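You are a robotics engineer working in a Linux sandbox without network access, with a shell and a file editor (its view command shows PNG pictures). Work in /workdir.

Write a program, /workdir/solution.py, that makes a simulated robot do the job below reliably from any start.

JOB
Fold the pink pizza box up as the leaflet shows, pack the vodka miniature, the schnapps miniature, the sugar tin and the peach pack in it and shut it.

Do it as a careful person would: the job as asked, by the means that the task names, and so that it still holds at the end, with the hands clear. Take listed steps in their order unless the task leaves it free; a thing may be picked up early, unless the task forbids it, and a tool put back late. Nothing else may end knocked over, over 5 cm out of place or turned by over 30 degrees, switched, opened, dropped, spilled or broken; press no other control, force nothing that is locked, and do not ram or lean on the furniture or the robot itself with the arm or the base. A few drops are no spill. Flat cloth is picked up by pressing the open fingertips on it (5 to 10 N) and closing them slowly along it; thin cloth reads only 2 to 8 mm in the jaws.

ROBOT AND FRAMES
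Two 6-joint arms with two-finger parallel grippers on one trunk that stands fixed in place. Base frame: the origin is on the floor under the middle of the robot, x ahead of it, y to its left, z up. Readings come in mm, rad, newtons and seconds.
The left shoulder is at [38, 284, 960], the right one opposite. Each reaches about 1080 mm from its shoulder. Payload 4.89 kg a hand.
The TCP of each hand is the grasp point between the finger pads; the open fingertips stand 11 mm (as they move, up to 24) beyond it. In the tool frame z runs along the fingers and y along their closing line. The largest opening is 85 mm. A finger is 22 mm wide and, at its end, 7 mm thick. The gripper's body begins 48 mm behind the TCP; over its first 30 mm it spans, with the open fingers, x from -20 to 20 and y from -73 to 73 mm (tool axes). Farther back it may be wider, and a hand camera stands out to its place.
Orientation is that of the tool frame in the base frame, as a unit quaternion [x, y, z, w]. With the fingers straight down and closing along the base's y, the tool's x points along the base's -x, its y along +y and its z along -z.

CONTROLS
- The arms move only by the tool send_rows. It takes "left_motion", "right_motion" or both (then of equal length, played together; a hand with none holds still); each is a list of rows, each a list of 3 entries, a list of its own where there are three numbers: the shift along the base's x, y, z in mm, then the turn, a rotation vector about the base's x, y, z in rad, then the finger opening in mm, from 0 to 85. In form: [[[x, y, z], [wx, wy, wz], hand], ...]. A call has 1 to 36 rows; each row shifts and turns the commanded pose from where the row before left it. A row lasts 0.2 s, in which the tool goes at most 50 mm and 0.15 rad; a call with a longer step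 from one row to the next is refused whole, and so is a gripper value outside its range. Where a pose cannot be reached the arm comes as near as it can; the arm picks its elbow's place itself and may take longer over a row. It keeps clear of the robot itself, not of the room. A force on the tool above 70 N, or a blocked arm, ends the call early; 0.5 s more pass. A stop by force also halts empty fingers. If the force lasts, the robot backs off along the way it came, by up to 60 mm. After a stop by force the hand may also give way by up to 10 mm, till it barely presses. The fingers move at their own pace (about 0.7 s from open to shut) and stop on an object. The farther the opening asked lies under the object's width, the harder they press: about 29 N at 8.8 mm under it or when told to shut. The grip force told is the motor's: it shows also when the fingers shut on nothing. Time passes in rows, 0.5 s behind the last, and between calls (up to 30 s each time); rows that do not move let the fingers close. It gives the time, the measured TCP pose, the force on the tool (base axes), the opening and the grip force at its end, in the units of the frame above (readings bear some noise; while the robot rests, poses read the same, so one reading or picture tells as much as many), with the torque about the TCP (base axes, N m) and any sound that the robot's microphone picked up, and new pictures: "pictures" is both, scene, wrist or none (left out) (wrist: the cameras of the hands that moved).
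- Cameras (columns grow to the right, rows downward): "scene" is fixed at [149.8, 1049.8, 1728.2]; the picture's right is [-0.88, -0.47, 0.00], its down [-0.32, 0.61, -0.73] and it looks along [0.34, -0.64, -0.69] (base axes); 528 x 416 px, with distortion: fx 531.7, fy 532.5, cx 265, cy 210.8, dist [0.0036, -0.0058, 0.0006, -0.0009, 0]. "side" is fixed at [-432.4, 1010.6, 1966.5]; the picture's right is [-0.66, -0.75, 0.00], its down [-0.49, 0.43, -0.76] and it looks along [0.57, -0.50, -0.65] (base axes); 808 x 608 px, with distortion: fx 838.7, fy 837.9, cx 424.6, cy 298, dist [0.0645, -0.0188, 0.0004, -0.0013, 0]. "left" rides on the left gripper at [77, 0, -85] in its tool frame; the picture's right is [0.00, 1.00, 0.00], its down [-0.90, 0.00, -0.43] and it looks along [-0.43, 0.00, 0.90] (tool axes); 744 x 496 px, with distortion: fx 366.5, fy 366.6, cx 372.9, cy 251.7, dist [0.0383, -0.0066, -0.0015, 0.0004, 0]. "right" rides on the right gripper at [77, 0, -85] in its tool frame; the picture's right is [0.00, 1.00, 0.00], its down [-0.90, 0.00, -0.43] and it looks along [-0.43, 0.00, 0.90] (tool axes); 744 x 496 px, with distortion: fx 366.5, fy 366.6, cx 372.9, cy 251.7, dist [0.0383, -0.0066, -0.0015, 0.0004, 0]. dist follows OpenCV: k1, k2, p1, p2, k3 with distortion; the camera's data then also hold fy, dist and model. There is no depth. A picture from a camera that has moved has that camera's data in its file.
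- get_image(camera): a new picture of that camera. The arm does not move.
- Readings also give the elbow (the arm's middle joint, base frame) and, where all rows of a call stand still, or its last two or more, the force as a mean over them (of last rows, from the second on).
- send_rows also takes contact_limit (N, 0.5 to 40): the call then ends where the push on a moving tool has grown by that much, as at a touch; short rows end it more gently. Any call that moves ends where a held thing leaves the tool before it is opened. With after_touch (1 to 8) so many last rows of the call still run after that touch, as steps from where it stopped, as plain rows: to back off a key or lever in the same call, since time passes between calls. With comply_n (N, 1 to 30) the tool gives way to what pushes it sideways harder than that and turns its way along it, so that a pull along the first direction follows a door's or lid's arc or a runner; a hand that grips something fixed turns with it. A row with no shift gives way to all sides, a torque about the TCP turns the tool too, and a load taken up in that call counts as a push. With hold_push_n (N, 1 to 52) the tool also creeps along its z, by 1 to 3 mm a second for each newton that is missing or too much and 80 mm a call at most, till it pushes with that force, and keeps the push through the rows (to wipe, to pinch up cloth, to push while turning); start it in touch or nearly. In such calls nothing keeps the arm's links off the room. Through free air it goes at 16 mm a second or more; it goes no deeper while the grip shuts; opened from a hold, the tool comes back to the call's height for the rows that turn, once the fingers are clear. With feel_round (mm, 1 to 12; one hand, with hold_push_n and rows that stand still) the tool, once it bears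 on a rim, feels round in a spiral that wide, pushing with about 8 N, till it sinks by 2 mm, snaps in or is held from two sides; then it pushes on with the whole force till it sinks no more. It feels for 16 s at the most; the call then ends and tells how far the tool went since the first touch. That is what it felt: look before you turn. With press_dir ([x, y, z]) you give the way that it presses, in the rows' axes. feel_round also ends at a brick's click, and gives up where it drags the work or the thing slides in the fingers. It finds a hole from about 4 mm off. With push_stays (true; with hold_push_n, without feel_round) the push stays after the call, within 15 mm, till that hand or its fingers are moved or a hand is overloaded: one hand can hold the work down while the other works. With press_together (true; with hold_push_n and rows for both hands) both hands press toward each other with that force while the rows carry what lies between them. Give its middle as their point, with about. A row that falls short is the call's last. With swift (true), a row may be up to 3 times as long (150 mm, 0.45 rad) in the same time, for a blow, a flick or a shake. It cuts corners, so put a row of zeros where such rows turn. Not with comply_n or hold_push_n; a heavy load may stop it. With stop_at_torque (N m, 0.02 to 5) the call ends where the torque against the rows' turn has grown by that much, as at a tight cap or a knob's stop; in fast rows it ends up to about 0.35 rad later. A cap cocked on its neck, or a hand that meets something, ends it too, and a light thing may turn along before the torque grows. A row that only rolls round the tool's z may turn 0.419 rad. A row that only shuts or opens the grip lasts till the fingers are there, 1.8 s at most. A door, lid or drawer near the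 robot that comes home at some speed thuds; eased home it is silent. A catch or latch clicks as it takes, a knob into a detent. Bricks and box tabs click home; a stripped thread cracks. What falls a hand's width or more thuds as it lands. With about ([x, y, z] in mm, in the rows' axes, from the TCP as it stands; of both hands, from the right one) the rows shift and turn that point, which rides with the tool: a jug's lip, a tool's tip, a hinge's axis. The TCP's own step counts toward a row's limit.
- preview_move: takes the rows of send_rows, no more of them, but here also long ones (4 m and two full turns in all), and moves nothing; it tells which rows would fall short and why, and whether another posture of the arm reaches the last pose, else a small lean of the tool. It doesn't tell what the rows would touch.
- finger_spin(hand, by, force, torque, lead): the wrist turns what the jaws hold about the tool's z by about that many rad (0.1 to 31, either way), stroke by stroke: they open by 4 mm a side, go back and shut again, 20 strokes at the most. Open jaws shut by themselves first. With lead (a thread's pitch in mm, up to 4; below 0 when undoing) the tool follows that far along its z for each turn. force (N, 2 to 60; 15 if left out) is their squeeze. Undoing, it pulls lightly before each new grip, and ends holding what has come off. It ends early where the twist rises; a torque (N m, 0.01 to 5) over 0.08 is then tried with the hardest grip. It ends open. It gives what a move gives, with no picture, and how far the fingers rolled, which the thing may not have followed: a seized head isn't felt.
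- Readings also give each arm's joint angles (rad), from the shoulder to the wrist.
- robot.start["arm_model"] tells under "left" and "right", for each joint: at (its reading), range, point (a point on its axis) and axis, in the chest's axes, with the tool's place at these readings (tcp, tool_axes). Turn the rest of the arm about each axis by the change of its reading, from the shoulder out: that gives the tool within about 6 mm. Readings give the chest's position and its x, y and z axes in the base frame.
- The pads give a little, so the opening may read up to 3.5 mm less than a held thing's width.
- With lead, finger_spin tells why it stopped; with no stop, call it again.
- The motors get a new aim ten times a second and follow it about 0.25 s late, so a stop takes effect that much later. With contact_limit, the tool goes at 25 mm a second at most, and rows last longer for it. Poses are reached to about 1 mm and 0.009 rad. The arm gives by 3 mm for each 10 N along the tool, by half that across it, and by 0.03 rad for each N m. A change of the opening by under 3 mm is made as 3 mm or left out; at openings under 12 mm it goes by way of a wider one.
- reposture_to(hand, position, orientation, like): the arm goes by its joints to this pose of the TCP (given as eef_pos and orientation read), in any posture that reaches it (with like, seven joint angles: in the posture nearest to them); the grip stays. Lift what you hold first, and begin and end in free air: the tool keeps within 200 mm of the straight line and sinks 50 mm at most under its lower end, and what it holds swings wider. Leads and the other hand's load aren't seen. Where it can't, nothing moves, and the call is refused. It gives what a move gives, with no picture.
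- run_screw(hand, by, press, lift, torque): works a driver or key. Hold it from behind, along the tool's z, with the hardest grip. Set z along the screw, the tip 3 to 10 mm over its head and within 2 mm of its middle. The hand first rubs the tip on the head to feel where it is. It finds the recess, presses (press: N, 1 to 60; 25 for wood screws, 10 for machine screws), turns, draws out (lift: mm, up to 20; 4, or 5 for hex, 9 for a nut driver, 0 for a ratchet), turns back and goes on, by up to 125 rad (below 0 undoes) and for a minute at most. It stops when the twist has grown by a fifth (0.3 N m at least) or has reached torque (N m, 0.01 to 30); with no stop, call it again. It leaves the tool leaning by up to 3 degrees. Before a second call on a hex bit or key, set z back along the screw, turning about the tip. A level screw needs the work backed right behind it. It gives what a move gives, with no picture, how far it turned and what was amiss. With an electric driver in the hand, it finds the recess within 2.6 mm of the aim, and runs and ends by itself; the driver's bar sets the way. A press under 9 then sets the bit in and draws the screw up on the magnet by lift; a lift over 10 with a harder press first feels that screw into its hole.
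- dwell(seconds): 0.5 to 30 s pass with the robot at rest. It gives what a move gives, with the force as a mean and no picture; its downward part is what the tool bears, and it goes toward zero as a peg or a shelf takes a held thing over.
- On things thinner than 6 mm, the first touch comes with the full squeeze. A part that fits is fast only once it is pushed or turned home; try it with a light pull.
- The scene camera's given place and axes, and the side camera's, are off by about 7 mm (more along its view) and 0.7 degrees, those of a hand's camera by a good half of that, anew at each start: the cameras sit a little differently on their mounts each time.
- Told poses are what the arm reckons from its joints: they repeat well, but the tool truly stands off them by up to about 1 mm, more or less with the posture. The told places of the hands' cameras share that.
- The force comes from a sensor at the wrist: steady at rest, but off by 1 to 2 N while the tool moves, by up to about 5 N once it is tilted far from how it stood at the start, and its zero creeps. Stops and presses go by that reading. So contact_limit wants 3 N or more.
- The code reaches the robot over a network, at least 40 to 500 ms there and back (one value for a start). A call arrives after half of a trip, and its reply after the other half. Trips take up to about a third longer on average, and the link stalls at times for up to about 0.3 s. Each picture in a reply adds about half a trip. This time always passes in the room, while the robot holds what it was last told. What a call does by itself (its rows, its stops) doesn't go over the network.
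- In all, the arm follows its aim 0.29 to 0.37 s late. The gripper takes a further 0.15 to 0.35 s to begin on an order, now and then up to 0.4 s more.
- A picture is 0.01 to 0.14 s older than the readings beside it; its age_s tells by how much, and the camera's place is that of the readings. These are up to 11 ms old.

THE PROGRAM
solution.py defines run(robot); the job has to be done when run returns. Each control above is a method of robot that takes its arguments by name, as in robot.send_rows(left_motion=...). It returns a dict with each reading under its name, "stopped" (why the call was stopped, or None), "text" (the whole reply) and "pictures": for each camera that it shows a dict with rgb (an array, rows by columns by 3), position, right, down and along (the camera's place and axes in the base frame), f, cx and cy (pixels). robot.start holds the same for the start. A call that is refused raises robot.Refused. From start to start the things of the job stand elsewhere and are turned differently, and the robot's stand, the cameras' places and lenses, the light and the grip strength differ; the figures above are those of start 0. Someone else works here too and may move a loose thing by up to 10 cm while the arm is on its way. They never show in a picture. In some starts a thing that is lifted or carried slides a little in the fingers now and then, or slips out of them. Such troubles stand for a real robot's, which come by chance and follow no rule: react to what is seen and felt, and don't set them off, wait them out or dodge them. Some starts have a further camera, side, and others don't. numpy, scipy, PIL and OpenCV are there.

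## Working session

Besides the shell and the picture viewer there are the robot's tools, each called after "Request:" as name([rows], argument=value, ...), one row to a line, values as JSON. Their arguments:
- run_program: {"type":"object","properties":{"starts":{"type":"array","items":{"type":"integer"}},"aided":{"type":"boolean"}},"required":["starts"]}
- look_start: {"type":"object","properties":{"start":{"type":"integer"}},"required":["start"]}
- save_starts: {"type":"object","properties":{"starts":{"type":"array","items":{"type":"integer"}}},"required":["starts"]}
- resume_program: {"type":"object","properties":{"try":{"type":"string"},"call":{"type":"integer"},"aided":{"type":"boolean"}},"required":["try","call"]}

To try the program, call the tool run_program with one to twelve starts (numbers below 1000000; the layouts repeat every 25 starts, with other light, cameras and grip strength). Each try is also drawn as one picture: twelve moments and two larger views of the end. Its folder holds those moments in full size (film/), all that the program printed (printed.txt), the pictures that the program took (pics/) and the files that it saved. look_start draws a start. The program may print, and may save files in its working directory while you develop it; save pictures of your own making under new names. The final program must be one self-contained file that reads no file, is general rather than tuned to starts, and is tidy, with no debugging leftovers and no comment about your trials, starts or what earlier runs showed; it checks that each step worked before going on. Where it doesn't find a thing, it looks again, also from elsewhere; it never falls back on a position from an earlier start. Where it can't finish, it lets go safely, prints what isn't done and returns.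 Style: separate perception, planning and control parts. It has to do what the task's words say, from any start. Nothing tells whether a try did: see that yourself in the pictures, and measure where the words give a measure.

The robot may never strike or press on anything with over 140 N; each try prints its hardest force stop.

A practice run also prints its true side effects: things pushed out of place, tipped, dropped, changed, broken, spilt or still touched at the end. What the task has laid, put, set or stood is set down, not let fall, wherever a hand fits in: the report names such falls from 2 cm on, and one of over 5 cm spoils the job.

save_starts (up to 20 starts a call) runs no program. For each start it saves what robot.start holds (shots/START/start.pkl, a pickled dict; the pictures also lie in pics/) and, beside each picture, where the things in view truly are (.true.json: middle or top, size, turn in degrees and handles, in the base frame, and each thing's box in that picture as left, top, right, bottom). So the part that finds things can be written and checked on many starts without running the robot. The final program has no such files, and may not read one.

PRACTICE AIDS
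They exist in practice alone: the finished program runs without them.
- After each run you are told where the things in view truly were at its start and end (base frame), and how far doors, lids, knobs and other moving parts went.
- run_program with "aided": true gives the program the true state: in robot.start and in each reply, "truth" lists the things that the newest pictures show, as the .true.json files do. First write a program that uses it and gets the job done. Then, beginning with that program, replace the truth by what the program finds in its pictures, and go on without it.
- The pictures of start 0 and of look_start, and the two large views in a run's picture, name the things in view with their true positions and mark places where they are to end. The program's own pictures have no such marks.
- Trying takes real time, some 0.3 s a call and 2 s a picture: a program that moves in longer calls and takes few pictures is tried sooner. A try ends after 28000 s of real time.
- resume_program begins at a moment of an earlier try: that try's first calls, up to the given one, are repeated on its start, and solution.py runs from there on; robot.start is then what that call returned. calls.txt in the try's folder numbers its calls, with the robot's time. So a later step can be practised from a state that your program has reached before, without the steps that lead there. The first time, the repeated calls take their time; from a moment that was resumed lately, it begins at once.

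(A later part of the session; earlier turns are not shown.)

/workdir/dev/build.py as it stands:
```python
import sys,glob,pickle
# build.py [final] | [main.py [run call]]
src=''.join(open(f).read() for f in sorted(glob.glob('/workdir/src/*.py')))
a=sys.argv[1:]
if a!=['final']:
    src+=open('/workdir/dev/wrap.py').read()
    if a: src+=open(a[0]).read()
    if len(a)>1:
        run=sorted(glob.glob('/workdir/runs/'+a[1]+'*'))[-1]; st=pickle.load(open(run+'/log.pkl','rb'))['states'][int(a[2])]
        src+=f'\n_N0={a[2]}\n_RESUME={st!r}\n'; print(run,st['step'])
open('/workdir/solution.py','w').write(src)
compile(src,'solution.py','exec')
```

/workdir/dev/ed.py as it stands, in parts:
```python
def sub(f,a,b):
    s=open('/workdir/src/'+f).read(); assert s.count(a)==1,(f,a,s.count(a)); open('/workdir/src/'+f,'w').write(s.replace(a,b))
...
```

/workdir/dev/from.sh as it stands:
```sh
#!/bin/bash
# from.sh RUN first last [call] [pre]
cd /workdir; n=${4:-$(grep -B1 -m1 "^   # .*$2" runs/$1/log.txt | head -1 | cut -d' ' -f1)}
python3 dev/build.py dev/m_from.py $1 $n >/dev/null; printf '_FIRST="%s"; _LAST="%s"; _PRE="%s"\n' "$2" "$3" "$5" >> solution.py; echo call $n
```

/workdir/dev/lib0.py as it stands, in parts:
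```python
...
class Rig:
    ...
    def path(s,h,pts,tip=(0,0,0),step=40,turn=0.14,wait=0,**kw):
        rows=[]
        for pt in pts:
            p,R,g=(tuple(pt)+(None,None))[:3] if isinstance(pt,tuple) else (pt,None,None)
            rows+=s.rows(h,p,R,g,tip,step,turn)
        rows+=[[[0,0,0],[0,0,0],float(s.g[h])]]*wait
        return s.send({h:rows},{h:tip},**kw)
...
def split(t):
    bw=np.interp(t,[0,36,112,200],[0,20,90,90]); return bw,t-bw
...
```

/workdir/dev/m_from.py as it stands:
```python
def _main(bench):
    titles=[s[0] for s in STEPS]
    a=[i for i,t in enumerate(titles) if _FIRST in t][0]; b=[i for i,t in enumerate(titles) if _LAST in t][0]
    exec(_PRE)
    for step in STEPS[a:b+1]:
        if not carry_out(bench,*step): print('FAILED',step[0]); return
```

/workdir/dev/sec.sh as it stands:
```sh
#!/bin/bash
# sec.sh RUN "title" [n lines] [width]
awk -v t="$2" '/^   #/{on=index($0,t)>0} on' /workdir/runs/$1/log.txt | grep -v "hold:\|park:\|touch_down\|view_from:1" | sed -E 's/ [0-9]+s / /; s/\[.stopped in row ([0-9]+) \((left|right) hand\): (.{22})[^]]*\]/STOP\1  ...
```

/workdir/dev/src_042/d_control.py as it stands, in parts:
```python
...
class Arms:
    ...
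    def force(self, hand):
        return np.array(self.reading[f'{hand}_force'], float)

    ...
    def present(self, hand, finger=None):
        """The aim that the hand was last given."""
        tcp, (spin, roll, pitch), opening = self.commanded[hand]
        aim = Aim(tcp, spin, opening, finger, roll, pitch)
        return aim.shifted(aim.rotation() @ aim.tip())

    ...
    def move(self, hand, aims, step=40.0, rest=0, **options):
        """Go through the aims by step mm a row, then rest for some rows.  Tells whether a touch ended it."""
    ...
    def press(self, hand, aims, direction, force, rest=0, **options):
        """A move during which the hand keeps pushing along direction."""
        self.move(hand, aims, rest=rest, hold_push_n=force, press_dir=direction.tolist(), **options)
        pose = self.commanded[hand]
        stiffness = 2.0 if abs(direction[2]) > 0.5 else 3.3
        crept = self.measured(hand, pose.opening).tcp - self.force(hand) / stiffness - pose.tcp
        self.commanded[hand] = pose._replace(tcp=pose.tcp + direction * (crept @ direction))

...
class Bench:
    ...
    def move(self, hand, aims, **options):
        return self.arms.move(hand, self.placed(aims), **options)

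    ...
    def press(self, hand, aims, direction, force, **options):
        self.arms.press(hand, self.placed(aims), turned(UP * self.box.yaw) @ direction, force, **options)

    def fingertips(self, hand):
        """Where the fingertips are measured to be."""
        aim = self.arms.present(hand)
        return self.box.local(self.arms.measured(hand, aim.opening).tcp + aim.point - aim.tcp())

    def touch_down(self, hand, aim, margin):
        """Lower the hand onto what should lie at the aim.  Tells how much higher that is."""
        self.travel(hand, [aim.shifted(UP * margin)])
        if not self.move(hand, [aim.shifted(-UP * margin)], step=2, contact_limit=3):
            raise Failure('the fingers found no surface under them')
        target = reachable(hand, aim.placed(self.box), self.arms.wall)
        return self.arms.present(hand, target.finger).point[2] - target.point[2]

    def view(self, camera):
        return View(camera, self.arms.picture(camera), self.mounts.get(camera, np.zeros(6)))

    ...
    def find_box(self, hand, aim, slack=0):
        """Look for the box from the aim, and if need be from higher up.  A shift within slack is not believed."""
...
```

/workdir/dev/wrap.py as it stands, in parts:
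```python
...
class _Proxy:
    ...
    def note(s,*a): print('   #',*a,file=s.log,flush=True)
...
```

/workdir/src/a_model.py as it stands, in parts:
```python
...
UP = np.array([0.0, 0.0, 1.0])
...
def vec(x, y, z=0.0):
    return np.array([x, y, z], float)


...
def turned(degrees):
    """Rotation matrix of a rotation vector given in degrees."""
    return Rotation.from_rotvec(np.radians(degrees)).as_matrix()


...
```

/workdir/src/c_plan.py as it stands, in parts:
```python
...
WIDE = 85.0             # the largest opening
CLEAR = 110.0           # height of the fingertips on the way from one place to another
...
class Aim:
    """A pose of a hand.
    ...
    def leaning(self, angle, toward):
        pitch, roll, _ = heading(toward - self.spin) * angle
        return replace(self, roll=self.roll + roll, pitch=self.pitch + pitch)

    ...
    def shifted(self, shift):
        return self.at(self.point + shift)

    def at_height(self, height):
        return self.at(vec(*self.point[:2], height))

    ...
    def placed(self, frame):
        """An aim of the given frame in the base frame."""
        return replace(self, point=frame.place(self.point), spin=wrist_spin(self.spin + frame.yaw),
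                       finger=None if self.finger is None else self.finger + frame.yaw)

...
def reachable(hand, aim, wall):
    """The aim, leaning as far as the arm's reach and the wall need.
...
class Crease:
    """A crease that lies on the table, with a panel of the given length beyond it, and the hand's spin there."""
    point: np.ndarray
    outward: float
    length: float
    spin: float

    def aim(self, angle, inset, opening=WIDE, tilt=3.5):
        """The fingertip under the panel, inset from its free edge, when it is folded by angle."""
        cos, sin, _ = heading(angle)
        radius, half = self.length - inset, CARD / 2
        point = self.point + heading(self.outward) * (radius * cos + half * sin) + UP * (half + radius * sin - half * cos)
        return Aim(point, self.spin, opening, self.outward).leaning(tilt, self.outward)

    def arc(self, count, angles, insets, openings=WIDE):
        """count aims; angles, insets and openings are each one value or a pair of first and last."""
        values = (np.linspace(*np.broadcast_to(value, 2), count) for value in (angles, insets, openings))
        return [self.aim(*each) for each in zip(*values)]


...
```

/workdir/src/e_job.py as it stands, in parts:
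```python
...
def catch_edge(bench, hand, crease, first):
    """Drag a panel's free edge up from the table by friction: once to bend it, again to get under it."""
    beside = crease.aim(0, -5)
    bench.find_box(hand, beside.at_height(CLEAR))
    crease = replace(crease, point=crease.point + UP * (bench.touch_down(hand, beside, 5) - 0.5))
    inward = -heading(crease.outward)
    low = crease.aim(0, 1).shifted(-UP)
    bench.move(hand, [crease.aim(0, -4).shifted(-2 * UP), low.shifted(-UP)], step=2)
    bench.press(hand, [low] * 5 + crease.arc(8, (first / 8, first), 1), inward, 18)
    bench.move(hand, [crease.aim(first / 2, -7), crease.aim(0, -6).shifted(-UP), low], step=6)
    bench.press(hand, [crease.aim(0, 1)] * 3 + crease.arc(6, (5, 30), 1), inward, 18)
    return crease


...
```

```bash
cd /workdir && head -24 runs/043_start32/log.txt | cut -c1-220; ls runs/043_start32 runs/043_start32/pics | head -40
```

```text
   # lock the front wall cpu 1
109 276s view_from:1<find_box:3 L[0.2 45.7 120. ] p25 g0.0 F[-0.9 -0.1 0.4] err[-0.2 -0.8 0.2]-0.1 LS=89 RS=88 LFE=82 RFE=82 LBE=-22 RBE=-16 vodk[-308. -412. 10.]y8t0 schn[-253. -285. 10.]y8t0 suga[-238. -128. 10.]y154t0
110 0s view_from:2<find_box:3 PIC left err[-0.2 -0.8 0.2]-0.1
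111 278s hold:5<lock_front:1 L[-0.5 44.5 9.5] p25 g0.0 F[-1.2 -0.4 0.6] err[0.1 -0.4 0.2]+0.2
112 280s press:2<hold:7 L[-0.3 44.8 7.2] p25 g0.0 F[-6.3 4.7 40.4] err[0.4 -0.7 0.2]-0.1
113 282s press:2<hold:9 L[-0.2 44.8 7.3] p26 g0.0 F[-3.3 -1.4 39.8] err[0.4 -0.7 0.2]-0.1
114 286s view_from:1<find_box:3 R[-0. -157.3 113.7] p5 g84.8 F[-0.4 0. -0.1] r3.5 T26 err[0.4 -0.7 0.2]-0.1
115 0s view_from:2<find_box:3 PIC right err[0.4 -0.7 0.2]-0.1
116 288s touch_down:2<catch_edge:4 R[0.7 -157.1 8.2] p3 g84.8 F[0.3 -0. -0.2] r3.3 T19 err[0.4 -0.6 0.2]-0.3
117 290s touch_down:3<catch_edge:4 R[0.9 -157.4 4.6] p3 g84.8 F[0.1 0.6 0.9] r3.2 T89 err[0.4 -0.6 0.2]-0.3
118 291s catch_edge:7<bend_front:3 R[-0.7 -152.8 4.3] p2 g85.1 F[0.7 -2.7 3.9] r3.4 T215 err[0.4 -0.6 0.2]-0.3
119 295s press:2<press:1 R[-0.2 -81.4 45.5] p2 g84.8 F[-0.1 0.2 -0.3] r3.7 T51 err[0.4 -0.6 0.2]-0.3
120 300s catch_edge:9<bend_front:3 R[-0.1 -153. 5. ] p2 g85.1 F[0.8 -3.2 4.1] r3.5 T192 err[0.4 -0.6 0.2]-0.3
121 302s press:2<press:1 R[-1.1 -108.8 30.5] p2 g84.8 F[0.3 0.1 -0.5] r3.9 T20 err[0.4 -0.6 0.2]-0.3
122 305s bend_front:4<lock_front:3 R[-0.8 -87.6 73.8] p1 g84.8 F[0.4 0.2 -0.3] err[0.4 -0.6 0.2]-0.3
123 309s bend_front:5<lock_front:3 R[-0.4 -82.4 79.2] p1 g48.4 F[0.4 0.2 -0.6] err[0.4 -0.6 0.2]-0.3
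124 310s bend_front:6<lock_front:3 R[-1.1 -153.3 60.7] p3 g48.4 F[0.2 0.3 0. ] err[0.4 -0.6 0.2]-0.3
125 312s view_from:1<look:2 R[-0.4 -130.8 131. ] p5 g20.3 F[-0.2 0.2 -0.5] err[0.4 -0.6 0.2]-0.3
126 0s view_from:2<look:2 PIC right err[0.4 -0.6 0.2]-0.3
127 317s park:9<clear_hands:3 R[-452.2 -48.5 199.5] p-0 g85.1 F[0.5 0.5 0.1] err[0.3 -0.8 0.2]-0.3
128 321s park:9<clear_hands:3 L[97. 493.5 203. ] p0 g85.1 F[-0.2 -0.1 0.2] err[0.1 -0.5 0.2]-0.1
129 325s view_from:1<find_box:3 L[0. 45.3 119.3] p25 g0.0 F[-1.1 0.1 0.1] err[0. -0.5 0.2]-0.1
130 0s view_from:2<find_box:3 PIC left err[0. -0.5 0.2]-0.1
131 327s hold:5<lock_front:1 L[0.1 45.3 10.1] p25 g0.0 F[-1.4 -0.3 0.8] err[-0.1 -0.2 0.2]+0.2
runs/043_start32:
calls.txt
film
film.png
log.pkl
log.txt
pics
printed.txt
solution.py

runs/043_start32/pics:
141_left.json
141_left.png
146_right.json
146_right.png
159_right.json
159_right.png
163_left.json
163_left.png
169_right.json
169_right.png
181_right.json
181_right.png
186_left.json
186_left.png
191_right.json
191_right.png
203_right.json
203_right.png
208_left.json
208_left.png
213_right.json
213_right.png
225_right.json
225_right.png
```

```bash
cd /workdir && for r in runs/041* runs/042*; do echo $r; grep -m5 "touch_down:3<catch_edge\|catch_edge:7<bend_front\|catch_edge:9<bend\|press:2<press" <(awk '/^   #/{on=index($0,"lock the")>0} on' $r/log.txt) | sed -E 's/^[0-9]+ [0-9]+s [^ ]+ //; s/err.*//; s/ g8[0-9.]+//' | tr '\n' ' '; echo; done; sed -n 116,121p runs/043_start32/calls.txt | cut -c1-600
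```

```text
runs/041_start1
R[0.6 -157.4 3.9] p0 F[-0.9 -0.3 1.5]  R[0.2 -153.4 3.6] p0 F[-0.9 -2.5 3.9]  R[0.1 -133.6 46.7] p-0 F[-0.5 -8.6 3.1]  R[-0.2 -151.2 3.8] p-0 F[-0.1 -1.5 2.6]  R[0.1 -138.1 31.2] p-0 F[-1.6 -8.4 1.8]  
runs/041_start11
R[0.2 -158.1 4.2] p0 F[-0. 0.2 1. ]  R[0.5 -152.8 3.9] p-0 F[0.6 -2.7 4.9]  R[0.4 -134.4 47. ] p-0 F[0.8 -9.1 3.6]  R[-0. -151.5 3.8] p0 F[0.2 -1.5 3.1]  R[0.5 -139.3 31.9] p0 F[1. -9.3 2.7]  
runs/041_start13
R[0. -158.2 3.9] p2 F[0.1 -0.1 0.4]  R[0.1 -153.1 3.5] p2 F[0.6 -2.6 3.3]  R[0.2 -96.1 44.6] p2 F[-0.2 -0.4 -0.7]  R[-0.4 -152.5 3.4] p2 F[-0.5 -1.9 2.5]  R[-0.5 -115. 29.8] p2 F[-0.8 -0.7 -0.6]  
runs/041_start18
R[0.7 -157.4 2.8] p0 F[-0.2 -0.2 1.3]  R[0.2 -153.8 3.1] p-0 F[0.2 -3.4 4.3]  R[0.5 -133.2 45.7] p-0 F[0.7 -9.2 3.7]  R[0.5 -152.2 3.2] p-0 F[0.6 -2.4 3.3]  R[1. -136.6 31.3] p-0 F[0.7 -9.6 2.8]  
runs/041_start20
R[0.3 -158.5 5.9] p11 F[-0.7 1.2 0. ]  R[-0. -152.2 5.5] p11 F[-0.6 -1.6 3. ]  R[-0.8 -133. 49. ] p10 F[-2.5 -7.7 3.2]  R[-0.4 -150.8 5.7] p11 F[0.1 -1.2 1.7]  R[-0.3 -138.2 33.8] p11 F[0.3 -8.2 2.2]  
runs/041_start6
R[0.7 -158.6 3.5] p-0 F[0. -0.6 1.5]  R[-0.3 -152.9 2.6] p-0 F[-1.1 -3.8 5.9]  R[-0.7 -135.6 45.7] p-0 F[-1.4 -9. 3.2]  R[0.1 -151.2 3. ] p0 F[-0.8 -2.8 3.4]  R[-0. -139.5 31.4] p0/2 F[0.4 -10.2 3. ]  
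runs/042_start25
R[-0.3 -157.7 3.9] p0 F[0.6 0.1 1.1]  R[0.6 -153.3 3.9] p0 F[1. -2.5 4.3]  R[0.4 -134.3 47. ] p-0 F[0.3 -8.4 2.8]  R[0.8 -151.6 3.9] p0 F[-0.4 -1.3 2.9]  R[0.8 -137.9 31.7] p0 F[0.9 -8.6 2.9]  
runs/042_start27
R[0.2 -157.9 2.7] p-0 F[-0.3 1. 1. ]  R[0.2 -153.1 2.3] p0 F[0.2 -2.4 3.8]  R[0.4 -130.9 45.2] p0 F[1. -7.4 3.2]  R[-0.6 -150.9 2.4] p-0 F[-0.2 -1. 2.7]  R[-0.5 -133.5 29.7] p-0 F[-0.5 -7.6 2.7]  
runs/042_start28
R[0.4 -157.5 3.9] p-0 F[0.6 0.5 1.1]  R[0.7 -152.9 3.3] p0 F[-0.1 -3.5 5.2]  R[1. -134.6 45.7] p0 F[-0.1 -9.7 3.7]  R[0.3 -152.1 3.9] p0 F[0.1 -1.4 3.4]  R[0.3 -139.5 31.1] p0 F[-0. -9.3 2.9]  
runs/042_start29
R[-0.3 -157.4 2.7] p-0 F[0.4 0.2 2.2]  R[0.6 -153.3 2.5] p0 F[-0.6 -2.9 4.7]  R[0.5 -133.3 44.5] p0 F[-0.6 -8.7 3.7]  R[0.2 -150.7 2.7] p0 F[0. -1.6 3.1]  R[0.5 -137.5 30.1] p0 F[0.8 -8.9 3.2]  
runs/042_start30
R[0.1 -158. 3.1] p-0 F[0.3 1.6 1. ]  R[0.1 -152.8 3. ] p0 F[0.6 -1.6 4.3]  R[-0.3 -132.5 46.5] p0 F[-0.6 -8.3 3.9]  R[-0.2 -150.7 3. ] p-0 F[-0.7 -1.4 2.7]  R[-0.3 -138.5 31.3] p0 F[0.9 -9.3 3.2]  
runs/042_start32
R[0.4 -158. 5. ] p3 F[0.6 0.2 0.9]  R[-0. -152.9 4.2] p2 F[-1.1 -2.3 3.6]  R[-0.4 -81.6 45.5] p2 F[0.4 0.8 -0.3]  R[0.4 -152.6 4.9] p2/2 F[0.6 -4.4 3.6]  R[0.3 -107.5 30.1] p2 F[0.3 -0.4 -0.1]  
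runs/042_start33
R[0.6 -157.2 2.8] p0 F[1.9 -0.6 0.9]  R[0.7 -153.1 3. ] p0 F[0.4 -3.7 4.5]  R[0.6 -135.8 44.8] p0 F[1.2 -9.9 3.7]  R[0.5 -151.1 2.9] p-0 F[-0.2 -2.8 2.1]  R[0.6 -140.4 30.5] p-0 F[-0.8 -10.3 2.1]  
runs/042_start34
R[0.1 -157.5 2.6] p0 F[0.2 0.3 1.4]  R[0.1 -152.8 2.4] p0 F[-0.5 -3. 5.6]  R[0.7 -133.7 44.2] p0 F[-1.7 -9.5 3.9]  R[-0.4 -151.6 2.2] p0 F[-0. -1.8 3. ]  R[0.1 -139.8 29.1] p0 F[-0.8 -9.7 2.8]  
runs/042_start35
R[-0. -158. 3.] p-0 F[0.2 0. 1.7]  R[0.2 -152.1 2.8] p-0 F[-0.3 -2.5 3.3]  R[-0.6 -134.9 46. ] p-0 F[-0.3 -9.9 3.5]  R[0.2 -150.6 2.4] p-0 F[-0.3 -2.1 1.8]  R[0.4 -140.3 30.5] p-0 F[-0.9 -10.7 2.6]  
runs/042_start39
R[0.1 -157.8 2.7] p6 F[0. -0.9 0.7]  R[-0.4 -152.5 2.3] p4 F[0.7 -1.9 3.7]  R[-1.4 -133.2 46.1] p4 F[-0.9 -8.7 3.3]  R[-0.5 -150.6 2.3] p4 F[-0.4 -2. 2.3]  R[-0.7 -139.5 30.2] p4 F[0.1 -9.7 2.7]  
runs/042_start40
R[0.3 -157.6 3.2] p0 F[0.5 0.8 0.3]  R[-0.1 -153.6 3.4] p0 F[0.4 -1.6 3.2]  R[-0.7 -133.3 46.2] p0 F[-1.6 -7.9 2.8]  R[-0.2 -151.2 3.6] p0 F[0.7 -1.8 2.6]  R[-0.3 -137.6 30.8] p0 F[1.6 -8.8 2.4]  
runs/042_start43
R[0.3 -157.3 2. ] p-0 F[-0.1 -0.8 1.3]  R[0.5 -153.5 1.8] p0 F[-0.2 -2.2 3.5]  R[0.8 -132.6 44.3] p0 F[1.2 -9.2 3.8]  R[0.4 -151.5 1.7] p0 F[-0.8 -2.3 3.3]  R[0.6 -137.8 29.8] p0 F[0. -9.8 3. ]  
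116 287.8 s send_rows
117 289.5 s send_rows
118 291.3 s send_rows
119 294.7 s send_rows
120 299.5 s send_rows
121 302.1 s send_rows
```

```bash
cd /workdir && cat > dev/m_x.py <<'E'
def _main(bench):
    def catch_edge():
        a=bench.arms; d=turned(UP*bench.box.yaw)@vec(0,1)
        for k in range(10):
            a.move('right',[a.present('right').shifted(d*1.0)],rest=1)
        bench.view('right')
    catch_edge()
E
python3 dev/build.py dev/m_x.py 043_start32 118
```

```text
/workdir/runs/043_start32 lock_front:3
```

Request:
resume_program(try="043_start32", call=118, aided=true)

```text
start 32: the program ran to its end; ended at 304 s after 11 calls; force stops 0; side effects: kit box is still touched; kit box inner is still touched; picture: runs/044_start32/film.png
truly, at the start (base frame, mm): pink pizza box middle [685.0, 221.0, 741.0], turned 49.0 degrees; vodka miniature middle [788.0, -283.0, 750.0], turned -34.0 degrees; pink pizza box inside top [684.0, 222.0, 743.0], turned 49.0 degrees; schnapps miniature middle [729.0, -158.0, 750.0], turned -34.0 degrees; sugar tin middle [622.0, -42.0, 750.0], turned 112.0 degrees; peach pack middle [857.0, -162.0, 750.0], turned -56.0 degrees; pink pizza box left back ear middle [515.0, 203.0, 741.0], turned to 0.0 degrees (shut 90.0, open 0.0); pink pizza box left lid wing middle [436.0, 286.0, 741.0], turned to 0.0 degrees (shut 90.0, open 0.0); pink pizza box back wall middle [598.0, 298.0, 741.0], turned to -0.0 degrees (shut 90.0, open 0.0); pink pizza box lid middle [515.0, 371.0, 741.0], turned to 0.0 degrees (shut 90.0, open 0.0); pink pizza box left side middle [602.0, 126.0, 741.0], turned to 0.0 degrees (shut 90.0, open 0.0); pink pizza box lid flap middle [435.0, 442.0, 741.0], turned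 to 0.0 degrees (shut 90.0, open 0.0); pink pizza box right back ear middle [682.0, 392.0, 741.0], turned to 0.0 degrees (shut 90.0, open 0.0); pink pizza box right lid wing middle [590.0, 460.0, 741.0], turned to 0.0 degrees (shut 90.0, open 0.0); pink pizza box left front ear middle [690.0, 48.0, 741.0], turned to -0.0 degrees (shut 90.0, open 0.0); pink pizza box right side middle [769.0, 315.0, 741.0], turned to 0.0 degrees (shut 90.0, open 0.0)
truly, at the end (base frame, mm): pink pizza box middle [685.0, 220.0, 741.0], turned 48.0 degrees; vodka miniature middle [788.0, -283.0, 750.0], turned -34.0 degrees; pink pizza box inside top [684.0, 221.0, 743.0], turned 48.0 degrees; schnapps miniature middle [729.0, -158.0, 750.0], turned -34.0 degrees; sugar tin middle [622.0, -42.0, 750.0], turned 112.0 degrees; pink pizza box wall top middle [792.0, 124.0, 741.0], turned to -0.0 degrees (shut 90.0, open 0.0); pink pizza box front wall middle [771.0, 142.0, 741.0], turned to -0.0 degrees (shut 90.0, open 0.0); pink pizza box inner wall middle [813.0, 105.0, 741.0], turned to 0.0 degrees (shut 90.0, open 0.0); pink pizza box back wall middle [598.0, 298.0, 741.0], turned to 0.0 degrees (shut 90.0, open 0.0); pink pizza box left front ear middle [705.0, 104.0, 766.0], turned to 82.5 degrees (shut 90.0, open 0.0); pink pizza box right front ear middle [803.0, 213.0, 767.0], turned to 81.5 degrees (shut 90.0, open 0.0); pink pizza box left side middle [617.0, 144.0, 766.0], turned to 89.2 degrees (shut 90.0, open 0.0); pink pizza box right side middle [753.0, 296.0, 766.0], turned to 87.8 degrees (shut 90.0, open 0.0); pink pizza box left back ear middle [525.0, 213.0, 766.0], turned to -21.5 degrees (shut 90.0, open 0.0); pink pizza box right back ear middle [673.0, 379.0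, 766.0], turned to -16.1 degrees (shut 90.0, open 0.0); pink pizza box lid middle [516.0, 372.0, 741.0], turned to -0.0 degrees (shut 90.0, open 0.0)
truly, parts that move: pink pizza box left back ear turns from 90 (shut) to 0 (open) degrees: 0 at the start, -21.5 to 0 on the way, -21.5 at the end; pink pizza box left lid wing turns from 90 (shut) to 0 (open) degrees: 0 at the start, 0 to 0 on the way, 0 at the end; pink pizza box back wall turns from 90 (shut) to 0 (open) degrees: -0 at the start, -0 to -0 on the way, 0 at the end; pink pizza box lid turns from 90 (shut) to 0 (open) degrees: 0 at the start, 0 to 0 on the way, -0 at the end; pink pizza box left side turns from 90 (shut) to 0 (open) degrees: 0 at the start, 0 to 89.2 on the way, 89.2 at the end; pink pizza box lid flap turns from 90 (shut) to 0 (open) degrees: 0 at the start, 0 to 0 on the way, 0 at the end; pink pizza box right back ear turns from 90 (shut) to 0 (open) degrees: 0 at the start, -16.1 to 0 on the way, -16.1 at the end; pink pizza box right lid wing turns from 90 (shut) to 0 (open) degrees: 0 at the start, 0 to 0 on the way, 0 at the end
calls 129 cpu 0
```

```bash
cd /workdir && cut -c1-150 runs/044_start32/log.txt; ls runs/044_start32/pics
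```

```text
119 292s catch_edge:3<_main:6 R[-0.7 -152.8 4.7] p2 g85.1 F[0. -4.4 3.8] r3.3 T238 err[0.4 -0.6 0.2]-0.3 LS=89 RS=88 LFE=82 RFE=82 LBE=-22 RBE=-16 vod
120 294s catch_edge:3<_main:6 R[-0.2 -151.2 6.8] p2 g85.7/2 F[-0.4 -2.6 6.4] r3.1 T361 err[0.4 -0.6 0.2]-0.3
121 295s catch_edge:3<_main:6 R[-0.2 -150.9 6.8] p2 g85.7/2 F[-0.6 -3.6 6.5] r2.9 T418 err[0.4 -0.6 0.2]-0.3
122 296s catch_edge:3<_main:6 R[-0.2 -150. 6.7] p2 g85.7 F[-1. -3.3 6.6] r2.9 T417 err[0.4 -0.6 0.2]-0.3
123 297s catch_edge:3<_main:6 R[0. -148.9 6.7] p2 g85.7 F[-1.1 -3.7 6.7] r3.0 T411 err[0.4 -0.6 0.2]-0.3
124 298s catch_edge:3<_main:6 R[0.2 -148. 6.8] p2 g85.7/2 F[-0.9 -3.6 6.2] r2.9 T397 err[0.4 -0.6 0.2]-0.3
125 300s catch_edge:3<_main:6 R[0.3 -147.6 6.7] p2 g85.7/2 F[-0.4 -3.9 6.8] r2.9 T401 err[0.4 -0.6 0.2]-0.3
126 301s catch_edge:3<_main:6 R[0.2 -145.6 6.8] p2 g85.7 F[-0.2 -3.9 6.3] r2.9 T388 err[0.4 -0.6 0.2]-0.3
127 302s catch_edge:3<_main:6 R[0.3 -145.3 6.8] p2 g85.7 F[-0.5 -4.2 6.6] r2.9 T389 err[0.4 -0.6 0.2]-0.3
128 303s catch_edge:3<_main:6 R[0.3 -143.7 6.8] p2 g85.7 F[-0.6 -3.4 6.5] r2.9 T411 err[0.4 -0.6 0.2]-0.3
129 0s catch_edge:4<_main:6 PIC right err[0.4 -0.6 0.2]-0.3
163_right.json
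163_right.png
```

```bash
cd /workdir && cat > dev/t_catch.py <<'E'
import re,glob,sys,collections
import numpy as np
rows=[]
for pre in sys.argv[1].split(','):
  for r in sorted(glob.glob(f'runs/{pre}*')):
    try: L=open(r+'/log.txt').read().split('\n')
    except: continue
    title=''
    for i,l in enumerate(L):
        if l.startswith('   #'): title=l[5:].split(' cpu')[0]
        if 'catch_edge:7<' in l and i+3<len(L):
            p=int(re.search(r' p(-?\d+)',l)[1])
            try: F=[np.linalg.norm([float(v) for v in re.search(r'F\[([^]]*)\]',L[i+k])[1].split()][:2]) for k in (1,3)]
            except: continue
            rows.append((p,title,r[5:],*F))
d=collections.defaultdict(list)
for p,t,r,a,b in rows: d[p].append((t,r,a,b))
for p in sorted(d): print(p,len(d[p]),collections.Counter(t.split()[-1] for t,*_ in d[p]).most_common(),'min',round(min(a for *_,a,b in d[p]),1),round(min(b for *_,a,b in d[p]),1),[(t[-10:],r,round(a,1),round(b,1)) for t,r,a,b in d[p] if min(a,b)<4])
E
python3 dev/t_catch.py 036,038,039,040,041,042
```

```text
-5 1 [('wall', 1)] min 11.3 7.5 []
-4 1 [('flap', 1)] min 3.6 3.3 [('d the flap', '041_start6', np.float64(3.6), np.float64(3.3))]
0 121 [('wing', 36), ('side', 36), ('wall', 32), ('flap', 17)] min 0.2 2.1 [('d the flap', '039_start12', np.float64(2.7), np.float64(2.1)), ('d the flap', '041_start1', np.float64(3.8), np.float64(3.1)), ('d the flap', '041_start11', np.float64(4.8), np.float64(2.8)), ('d the flap', '041_start13', np.float64(2.3), np.float64(2.5)), ('d the flap', '041_start18', np.float64(5.1), np.float64(3.1)), ('d the flap', '041_start20', np.float64(3.6), np.float64(2.6)), ('d the flap', '042_start25', np.float64(4.7), np.float64(3.5)), ('d the flap', '042_start28', np.float64(3.8), np.float64(3.4)), (' left wing',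 '042_start29', np.float64(0.3), np.float64(10.0)), ('d the flap', '042_start29', np.float64(4.0), np.float64(3.0)), ('right wing', '042_start30', np.float64(0.9), np.float64(9.6)), (' left wing', '042_start30', np.float64(1.0), np.float64(8.6)), ('d the flap', '042_start30', np.float64(5.0), np.float64(3.5)), ('d the flap', '042_start33', np.float64(3.3), np.float64(2.2)), (' left wing', '042_start34', np.float64(0.7), np.float64(11.9)), ('d the flap', '042_start34', np.float64(4.7), np.float64(2.8)), ('d the flap', '042_start35', np.float64(4.6), np.float64(2.9)), (' left wing', '042_start39', np.float64(0.8), np.float64(9.3)), ('d the flap', '042_start39', np.float64(4.2), np.float64(3.4)), ('d the flap', '042_start40', np.float64(2.5), np.float64(2.7)), ('right wing', '042_start43', np.float64(0.2), np.float64(9.6)), ('d the flap', '042_start43', np.float64(4.6), np.float64(2.4))]
1 1 [('wall', 1)] min 9.3 9.5 []
2 5 [('wall', 5)] min 0.4 0.4 [('front wall', '041_start13', np.float64(0.4), np.float64(1.1)), ('front wall', '042_start32', np.float64(0.9), np.float64(0.5)), ('front wall', '042_start32', np.float64(0.4), np.float64(0.4)), ('front wall', '042_start32', np.float64(0.9), np.float64(0.7)), ('front wall', '042_start32', np.float64(0.7), np.float64(0.8))]
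4 1 [('wall', 1)] min 8.7 9.7 []
5 1 [('wall', 1)] min 2.7 2.6 [('front wall', '042_start39', np.float64(2.7), np.float64(2.6))]
11 1 [('wall', 1)] min 8.1 8.2 []
```

```bash
cd /workdir && cat > dev/m_x.py <<'E'
def _main(bench):
    globals()['relief']=lambda *a: None
    crease0=Crease(vec(0,-141),270,54,180); out=[]
    bench.move('right',[replace(crease0.aim(0,-8).shifted(UP*10),pitch=3)])
    for pitch,tilt,dy in [(0,3.5,0),(1,3.5,0),(2,3.5,0),(3,3.5,0),(4,3.5,0),(6,3.5,0),(9,3.5,0),(2,6,0),(2,1.5,0),(2,3.5,3),(2,3.5,-3),(0,6,0),(4,6,0),(6,6,0)]:
      def catch_edge():
        A=lambda c,inset: replace(c.aim(0,inset,tilt=tilt),pitch=pitch,spin=180+dy)
        crease=replace(crease0,point=crease0.point+UP*(bench.touch_down('right',A(crease0,-6),5)-0.5))
        low=A(crease,1).shifted(-UP)
        bench.move('right',[A(crease,-4).shifted(-2*UP),low.shifted(-UP)],step=2)
        p0=bench.fingertips('right')
        bench.press('right',[low]*5,vec(0,1),18)
        p1=bench.fingertips('right'); F=bench.arms.force('right')@turned(UP*bench.box.yaw)
        _P.note('RES',pitch,tilt,dy,p0,p1-p0,F)
        bench.move('right',[A(crease,-3).shifted(UP*(8 if p1[1]-p0[1]>5 else 0)),A(crease,-9),A(crease,-9).shifted(UP*10)])
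      catch_edge()
E
python3 dev/build.py dev/m_x.py 043_start32 118
```

```text
/workdir/runs/043_start32 lock_front:3
```

Request:
resume_program(try="043_start32", call=118, aided=true)

```text
start 32: the program ran to its end; ended at 405 s after 71 calls; force stops 0; side effects: kit box is still touched; picture: runs/045_start32/film.png
truly, at the start (base frame, mm): pink pizza box middle [685.0, 221.0, 741.0], turned 49.0 degrees; vodka miniature middle [788.0, -283.0, 750.0], turned -34.0 degrees; pink pizza box inside top [684.0, 222.0, 743.0], turned 49.0 degrees; schnapps miniature middle [729.0, -158.0, 750.0], turned -34.0 degrees; sugar tin middle [622.0, -42.0, 750.0], turned 112.0 degrees; peach pack middle [857.0, -162.0, 750.0], turned -56.0 degrees; pink pizza box left back ear middle [515.0, 203.0, 741.0], turned to 0.0 degrees (shut 90.0, open 0.0); pink pizza box left lid wing middle [436.0, 286.0, 741.0], turned to 0.0 degrees (shut 90.0, open 0.0); pink pizza box back wall middle [598.0, 298.0, 741.0], turned to -0.0 degrees (shut 90.0, open 0.0); pink pizza box lid middle [515.0, 371.0, 741.0], turned to 0.0 degrees (shut 90.0, open 0.0); pink pizza box left side middle [602.0, 126.0, 741.0], turned to 0.0 degrees (shut 90.0, open 0.0); pink pizza box lid flap middle [435.0, 442.0, 741.0], turned to 0.0 degrees (shut 90.0, open 0.0); pink pizza box right back ear middle [682.0, 392.0, 741.0], turned to 0.0 degrees (shut 90.0, open 0.0); pink pizza box right lid wing middle [590.0, 460.0, 741.0], turned to 0.0 degrees (shut 90.0, open 0.0); pink pizza box left front ear middle [690.0, 48.0, 741.0], turned to -0.0 degrees (shut 90.0, open 0.0); pink pizza box right side middle [769.0, 315.0, 741.0], turned to 0.0 degrees (shut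 90.0, open 0.0)
truly, at the end (base frame, mm): pink pizza box middle [683.0, 221.0, 741.0], turned 47.0 degrees; vodka miniature middle [788.0, -283.0, 750.0], turned -34.0 degrees; pink pizza box inside top [682.0, 222.0, 743.0], turned 47.0 degrees; schnapps miniature middle [729.0, -158.0, 750.0], turned -34.0 degrees; sugar tin middle [622.0, -42.0, 750.0], turned 112.0 degrees; pink pizza box inner wall middle [810.0, 104.0, 742.0], turned to 0.0 degrees (shut 90.0, open 0.0); pink pizza box wall top middle [790.0, 123.0, 742.0], turned to -0.0 degrees (shut 90.0, open 0.0); pink pizza box front wall middle [769.0, 142.0, 742.0], turned to 0.0 degrees (shut 90.0, open 0.0); pink pizza box back wall middle [598.0, 299.0, 741.0], turned to 0.0 degrees (shut 90.0, open 0.0); pink pizza box right front ear middle [801.0, 212.0, 767.0], turned to 81.4 degrees (shut 90.0, open 0.0); pink pizza box left front ear middle [702.0, 105.0, 766.0], turned to 82.5 degrees (shut 90.0, open 0.0); pink pizza box left side middle [614.0, 146.0, 766.0], turned to 89.2 degrees (shut 90.0, open 0.0); pink pizza box right side middle [753.0, 296.0, 766.0], turned to 87.7 degrees (shut 90.0, open 0.0); pink pizza box left back ear middle [524.0, 215.0, 766.0], turned to -21.5 degrees (shut 90.0, open 0.0); pink pizza box right back ear middle [674.0, 379.0, 766.0], turned to -16.1 degrees (shut 90.0, open 0.0); pink pizza box lid middle [516.0, 374.0, 742.0], turned to -0.0 degrees (shut 90.0, open 0.0)
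truly, parts that move: pink pizza box left back ear turns from 90 (shut) to 0 (open) degrees: 0 at the start, -21.5 to 0 on the way, -21.5 at the end; pink pizza box left lid wing turns from 90 (shut) to 0 (open) degrees: 0 at the start, 0 to 0 on the way, 0 at the end; pink pizza box back wall turns from 90 (shut) to 0 (open) degrees: -0 at the start, -0 to -0 on the way, 0 at the end; pink pizza box lid turns from 90 (shut) to 0 (open) degrees: 0 at the start, 0 to 0 on the way, -0 at the end; pink pizza box left side turns from 90 (shut) to 0 (open) degrees: 0 at the start, 0 to 89.2 on the way, 89.2 at the end; pink pizza box lid flap turns from 90 (shut) to 0 (open) degrees: 0 at the start, 0 to 0 on the way, 0 at the end; pink pizza box right back ear turns from 90 (shut) to 0 (open) degrees: 0 at the start, -16.1 to 0 on the way, -16.1 at the end; pink pizza box right lid wing turns from 90 (shut) to 0 (open) degrees: 0 at the start, 0 to 0 on the way, 0 at the end
calls 189 cpu 0
```

```bash
cd /workdir && grep "RES\|Error\|Failure" runs/045_start32/log.txt
```

```text
   # RES 0 3.5 0 [  -0.4 -152.7    4. ] [-0.5  0.9 -0.6] [  1.5 -17.7   0.6]
   # RES 1 3.5 0 [  -0.4 -153.1    3.8] [-0.4  1.8  0. ] [  1.9 -17.7   1.3]
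   # RES 2 3.5 0 [  -0.1 -153.3    4.1] [ 0.7 13.2  2.4] [-0.  -4.   6.6]
   # RES 3 3.5 0 [  -0.3 -152.5    4.2] [ 0.8 13.1  2.9] [-0.4 -3.8  6.2]
   # RES 4 3.5 0 [   0.3 -152.8    4.7] [ 0.4 12.9  2.4] [ 1.5 -3.9  6.3]
   # RES 6 3.5 0 [   0.5 -153.2    4.8] [-0.7  2.6  0. ] [  0.7 -18.1   1. ]
   # RES 9 3.5 0 [  -0.2 -152.9    5.5] [ 0.1  2.1 -0.3] [ -0.2 -17.3   0.4]
   # RES 2 6 0 [   0.5 -152.9    6.2] [ 0.2 14.7  2.2] [ 0.6 -3.6  6.6]
   # RES 2 1.5 0 [  -0.3 -152.6    2.9] [ 0.1 11.8  2.1] [-0.3 -3.2  5.8]
   # RES 2 3.5 3 [  -2.2 -153.4    4.2] [ 1.  14.3  2.3] [ 0.3 -3.3  5.9]
   # RES 2 3.5 -3 [   2.1 -153.2    4.2] [-0.5  1.9  0. ] [  1.4 -17.9   0.9]
   # RES 0 6 0 [  -0.1 -153.5    5.8] [-0.5  2.9  0.5] [  2.3 -16.3   0.7]
   # RES 4 6 0 [   0.1 -154.     7. ] [-0.1 13.4  2.3] [ 0.  -4.   6.5]
   # RES 6 6 0 [   0.1 -153.5    7.2] [-0.3  2.6 -0.5] [  2.6 -16.7   0.7]
```

```bash
cd /workdir && cat dev/ed.py && python3 - <<'E'
import sys; sys.path.insert(0,'dev')
from ed import *
sub('c_plan.py','''    """A crease that lies on the table, with a panel of the given length beyond it, and the hand's spin there."""
    point: np.ndarray
    outward: float
    length: float
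    spin: float
''','''    """A crease that lies on the table, with a panel of the given length beyond it, and how the hand stands there."""
    point: np.ndarray
    outward: float
    length: float
    spin: float
    pitch: float = 0.0

    def within_reach(self, hand, box, wall):
        """The hand either upright or leaning well: a fingertip that leans only a little rides up over the card's edge."""
        needed = round(reachable(hand, self.aim(0, -7).placed(box), wall).pitch, 1)
        return replace(self, pitch=np.sign(needed) * max(abs(needed), 8))
''')
sub('c_plan.py',"Aim(point, self.spin, opening, self.outward).leaning(tilt, self.outward)","Aim(point, self.spin, opening, self.outward, pitch=self.pitch).leaning(3.5, self.outward)")
sub('c_plan.py',"def aim(self, angle, inset, opening=WIDE, tilt=3.5):","def aim(self, angle, inset, opening=WIDE):")
sub('e_job.py','''    beside = crease.aim(0, -5)
    bench.find_box(hand, beside.at_height(CLEAR))
    crease = replace(crease, point=crease.point + UP * (bench.touch_down(hand, beside, 5) - 0.5))
''','''    bench.find_box(hand, crease.aim(0, -5).at_height(CLEAR))
    crease = crease.within_reach(hand, bench.box, bench.arms.wall)
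    crease = replace(crease, point=crease.point + UP * (bench.touch_down(hand, crease.aim(0, -5), 5) - 0.5))
''')
E
dev/from.sh 042_start32 lock lock
```

```text
def sub(f,a,b):
    s=open('/workdir/src/'+f).read(); assert s.count(a)==1,(f,a,s.count(a)); open('/workdir/src/'+f,'w').write(s.replace(a,b))
def between(f,a,b,new):
    s=open('/workdir/src/'+f).read(); i=s.index(a); j=s.index(b,i) if b else len(s); open('/workdir/src/'+f,'w').write(s[:i]+new+s[j:])
call 108
```

Request:
resume_program(try="042_start32", call=108, aided=true)

```text
start 32: the program ran to its end; ended at 462 s after 70 calls; force stops 0; side effects: none; picture: runs/046_start32/film.png
truly, at the start (base frame, mm): pink pizza box middle [685.0, 221.0, 741.0], turned 49.0 degrees; vodka miniature middle [788.0, -283.0, 750.0], turned -34.0 degrees; pink pizza box inside top [684.0, 222.0, 743.0], turned 49.0 degrees; schnapps miniature middle [729.0, -158.0, 750.0], turned -34.0 degrees; sugar tin middle [622.0, -42.0, 750.0], turned 112.0 degrees; peach pack middle [857.0, -162.0, 750.0], turned -56.0 degrees; pink pizza box left back ear middle [515.0, 203.0, 741.0], turned to 0.0 degrees (shut 90.0, open 0.0); pink pizza box left lid wing middle [436.0, 286.0, 741.0], turned to 0.0 degrees (shut 90.0, open 0.0); pink pizza box back wall middle [598.0, 298.0, 741.0], turned to -0.0 degrees (shut 90.0, open 0.0); pink pizza box lid middle [515.0, 371.0, 741.0], turned to 0.0 degrees (shut 90.0, open 0.0); pink pizza box left side middle [602.0, 126.0, 741.0], turned to 0.0 degrees (shut 90.0, open 0.0); pink pizza box lid flap middle [435.0, 442.0, 741.0], turned to 0.0 degrees (shut 90.0, open 0.0); pink pizza box right back ear middle [682.0, 392.0, 741.0], turned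 to 0.0 degrees (shut 90.0, open 0.0); pink pizza box right lid wing middle [590.0, 460.0, 741.0], turned to 0.0 degrees (shut 90.0, open 0.0); pink pizza box left front ear middle [690.0, 48.0, 741.0], turned to -0.0 degrees (shut 90.0, open 0.0); pink pizza box right side middle [769.0, 315.0, 741.0], turned to 0.0 degrees (shut 90.0, open 0.0)
truly, at the end (base frame, mm): pink pizza box middle [687.0, 222.0, 742.0], turned 48.0 degrees; vodka miniature middle [788.0, -283.0, 750.0], turned -34.0 degrees; pink pizza box inside top [686.0, 223.0, 743.0], turned 48.0 degrees; schnapps miniature middle [729.0, -158.0, 750.0], turned -34.0 degrees; sugar tin middle [622.0, -42.0, 750.0], turned 112.0 degrees; peach pack middle [857.0, -162.0, 750.0], turned -56.0 degrees; pink pizza box lid flap middle [440.0, 446.0, 741.0], turned to 0.0 degrees (shut 90.0, open 0.0); pink pizza box right lid wing middle [594.0, 463.0, 742.0], turned to 0.0 degrees (shut 90.0, open 0.0); pink pizza box lid middle [519.0, 375.0, 741.0], turned to 0.0 degrees (shut 90.0, open 0.0); pink pizza box left lid wing middle [438.0, 291.0, 742.0], turned to 0.0 degrees (shut 90.0, open 0.0); pink pizza box left side middle [618.0, 146.0, 766.0], turned to 86.9 degrees (shut 90.0, open 0.0); pink pizza box left back ear middle [527.0, 215.0, 765.0], turned to -21.5 degrees (shut 90.0, open 0.0); pink pizza box left front ear middle [706.0, 106.0, 768.0], turned to 82.6 degrees (shut 90.0, open 0.0); pink pizza box right back ear middle [677.0, 381.0, 765.0], turned to -16.1 degrees (shut 90.0, open 0.0); pink pizza box back wall middle [601.0, 300.0, 742.0], turned to -0.0 degrees (shut 90.0, open 0.0)
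truly, parts that move: pink pizza box left back ear turns from 90 (shut) to 0 (open) degrees: 0 at the start, -21.5 to 0 on the way, -21.5 at the end; pink pizza box left lid wing turns from 90 (shut) to 0 (open) degrees: 0 at the start, 0 to 0 on the way, 0 at the end; pink pizza box back wall turns from 90 (shut) to 0 (open) degrees: -0 at the start, -0 to -0 on the way, -0 at the end; pink pizza box lid turns from 90 (shut) to 0 (open) degrees: 0 at the start, 0 to 0 on the way, 0 at the end; pink pizza box left side turns from 90 (shut) to 0 (open) degrees: 0 at the start, 0 to 89.2 on the way, 86.9 at the end; pink pizza box lid flap turns from 90 (shut) to 0 (open) degrees: 0 at the start, 0 to 0 on the way, 0 at the end; pink pizza box right back ear turns from 90 (shut) to 0 (open) degrees: 0 at the start, -16.1 to 0 on the way, -16.1 at the end; pink pizza box right lid wing turns from 90 (shut) to 0 (open) degrees: 0 at the start, 0 to 0 on the way, 0 at the end
Trying to lock the front wall: the right arm fell short: out of reach.
Trying to lock the front wall: the tabs did not click.
Trying to lock the front wall: the tabs did not click.
Trying to lock the front wall: the tabs did not click.
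FAILED lock the front wall
calls 178 cpu 2
```

```bash
cd /workdir && dev/sec.sh 046_start32 lock 40 170; dev/from.sh 042_start27 lock lock
```

```text
   # lock the front wall cpu 0
110 view_from:2<find_box:3 PIC left err[-0.2 -0.8]-0.1
115 view_from:2<find_box:3 PIC right err[0.4 -0.8]-0.1
118 catch_edge:7<bend_front:3 R[0.2 -153.1 5.4] p8 g85.1 F[0.1 -2.3 4.2] r3.2 T243 err[0.7 -0.8]-0.3
119 press:2<press:1 R[-0.5 -132.8 49. ] p8 g85.7 F[0.1 -8.5 3.6] r3.0 T259 err[0.5 0.4]-0.5 FW=4 WT=31 IW=15
120 catch_edge:9<bend_front:3 R[-0.1 -151. 5.5] p8 g85.1 F[0.3 -1.6 2.6] r3.4 T148 err[0.5 0.4]-0.5 FW=0 WT=11 IW=0
121 press:2<press:1 R[0.3 -136.6 34.4] p8 g85.7 F[0.2 -7.9 2.7] r3.2 T210 err[0.8 0.7]-0.5 FW=2 WT=31 IW=12
122 bend_front:4<lock_front:3 R[0. -88.5 76. ] p1 g85.1 F[0.1 -3.5 1.8] err[0.8 0.7]-0.5 LS=88 RS=87 FW=36 WT=46
123 bend_front:5<lock_front:3 R[-0. -82.3 80.6] p1 g48.8 F[0.2 -1.9 1.7] err[0.8 0.7]-0.5 LS=86 RS=85 LFE=84 RFE=83 FW=51 WT=54 IW=9
124 bend_front:6<lock_front:3 R[-0. -152.1 61.4] p3 g48.4 F[0.2 0.4 -0.2] err[0.8 0.7]-0.5 LFE=83 RFE=82 FW=24 WT=28 IW=1
126 view_from:2<look:2 PIC right err[0.8 0.7]-0.5
127 roll_in:6<lock_front:5 R[-0.3 -214.5 53.2] p6 g48.4 F[-0.1 0.6 0.1] err[0.9 0.5]-0.3
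128 roll_in:8<lock_front:5 R[0.3 -72.2 54. ] p-0 g50.8 F[-1.5 -2.3 2.6] err[0.9 0.5]-0.3 LS=85 RS=84 LFE=98 RFE=97 FW=91 WT=59 IW=10
129 roll_in:8<lock_front:5 R[2.1 -84. 29.7] p0 g32.8/25 F[-0.3 0.7 19. ] err[0.9 0.5]-0.3 LS=88 RS=88 LFE=103 RFE=103 FW=90 WT=84 IW=4
130 roll_in:10<lock_front:5 R[2. -84.2 29.7] p0 g32.8/24 F[-1.7 0.5 15.9] err[0.9 0.5]-0.3
131 press:2<press:1 R[0.6 -94.8 29.3] p-0 g32.8/24 F[-1.5 0.2 2.1] STOP5 the held thing left th err[0.9 0.5]-0.3 LS=88 RS=88 LFE=89 RFE=89 FW=80 WT=89 IW=8
132 press:2<press:1 R[1. -92.1 29. ] p0 g32.8/24 F[-2.4 0.4 10.3] err[0.9 0.5]-0.3 FW=83 WT=90 IW=4
133 press:2<press:1 R[0.4 -124.2 39.3] p-0 g32.8/24 F[0.4 0.6 2.2] err[0.9 0.5]-0.3 RS=88 LFE=87 RFE=86 FW=59 WT=87 IW=7
134 press:2<press:1 R[0.4 -157.1 54.1] p-0 g32.8/24 F[-0.2 0.4 -0.3] err[0.9 0.5]-0.3 FW=55 WT=53 IW=2
135 press:2<press:1 R[-1. -183. 66.7] p0 g32.8/24 F[0.1 0.3 -0.4] ['right hand out of reach, approached as far as the arm can: row 5 (row 5: joint 3 at its end (1 is at t
141 view_from:2<find_box:3 PIC left err[0.9 0.5]-0.3
145 lock_front:7 R[-0.3 -85.8 80.8] p0 g0.0 F[-0.5 0.2 0.2] err[0.2 0.2]-0.1
146 lock_front:8 R[0.4 -86.7 55.8] p0 g0.0 F[0.4 0.2 -0.1] err[0.2 0.2]-0.1
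147 press:2<press:1 R[0.1 -86.7 5. ] p0 g0.0 F[0.3 0.3 0.2] err[0.2 0.2]-0.1 LS=88 RS=87 LFE=83 RFE=82 FW=34 WT=44 IW=0
148 press:2<press:1 R[0.6 -86.6 3.7] p1 g0.0 F[-7.8 2.2 31.8] err[0.2 0.2]-0.1
149 press:2<press:1 R[0.6 -86.6 3.6] p1 g0.0 F[-10.6 2.3 40.4] err[0.2 0.2]-0.1
150 press:2<press:1 R[0.7 -86.6 3.5] p0 g0.0 F[-13.5 3.2 48.9] err[0.2 0.2]-0.1
154 view_from:2<find_box:3 PIC left err[1.1 -0.4]+0.1
158 lock_front:7 R[-1. -84.6 80.5] p0 g0.0 F[-0.3 0.4 -0.6] err[0.3 -0.8]+0.1
159 lock_front:8 R[0.1 -86.8 56.6] p0 g0.0 F[0.1 0.1 -0.3] err[0.3 -0.8]+0.1
160 press:2<press:1 R[-0.2 -86.7 3.6] p0 g0.0 F[-4.8 2.2 13.5] err[0.3 -0.8]+0.1 FW=35
161 press:2<press:1 R[-0.1 -86.8 3.4] p0 g0.0 F[-11.2 3. 33.2] err[0.3 -0.8]+0.1
162 press:2<press:1 R[0. -86.8 3.4] p0 g0.0 F[-13.6 3.6 40. ] err[0.3 -0.8]+0.1
163 press:2<press:1 R[0.2 -86.8 3.3] p0 g0.0 F[-14.1 3.3 49.4] err[0.3 -0.8]+0.1
167 view_from:2<find_box:3 PIC left err[1.1 -1.4]+0.1
171 lock_front:7 R[-1.3 -85.4 81.2] p1 g0.0 F[-0.1 0.1 -0.1] err[-0. -0.1]-0.2
172 lock_front:8 R[0.5 -85.8 55.8] p0 g0.0 F[0.5 0.5 0.3] err[-0. -0.1]-0.2
173 press:2<press:1 R[0.1 -85.9 3.6] p0 g0.0 F[-4. 1.5 13.4] err[-0. -0.1]-0.2 FW=35
174 press:2<press:1 R[0.1 -85.9 3.3] p1 g0.0 F[-10.1 2.7 33. ] err[0.3 -0.1]-0.3
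175 press:2<press:1 R[0.3 -85.9 3.3] p1 g0.0 F[-12.2 3.3 39.6] err[0.4 -0.3]-0.2
call 108
```

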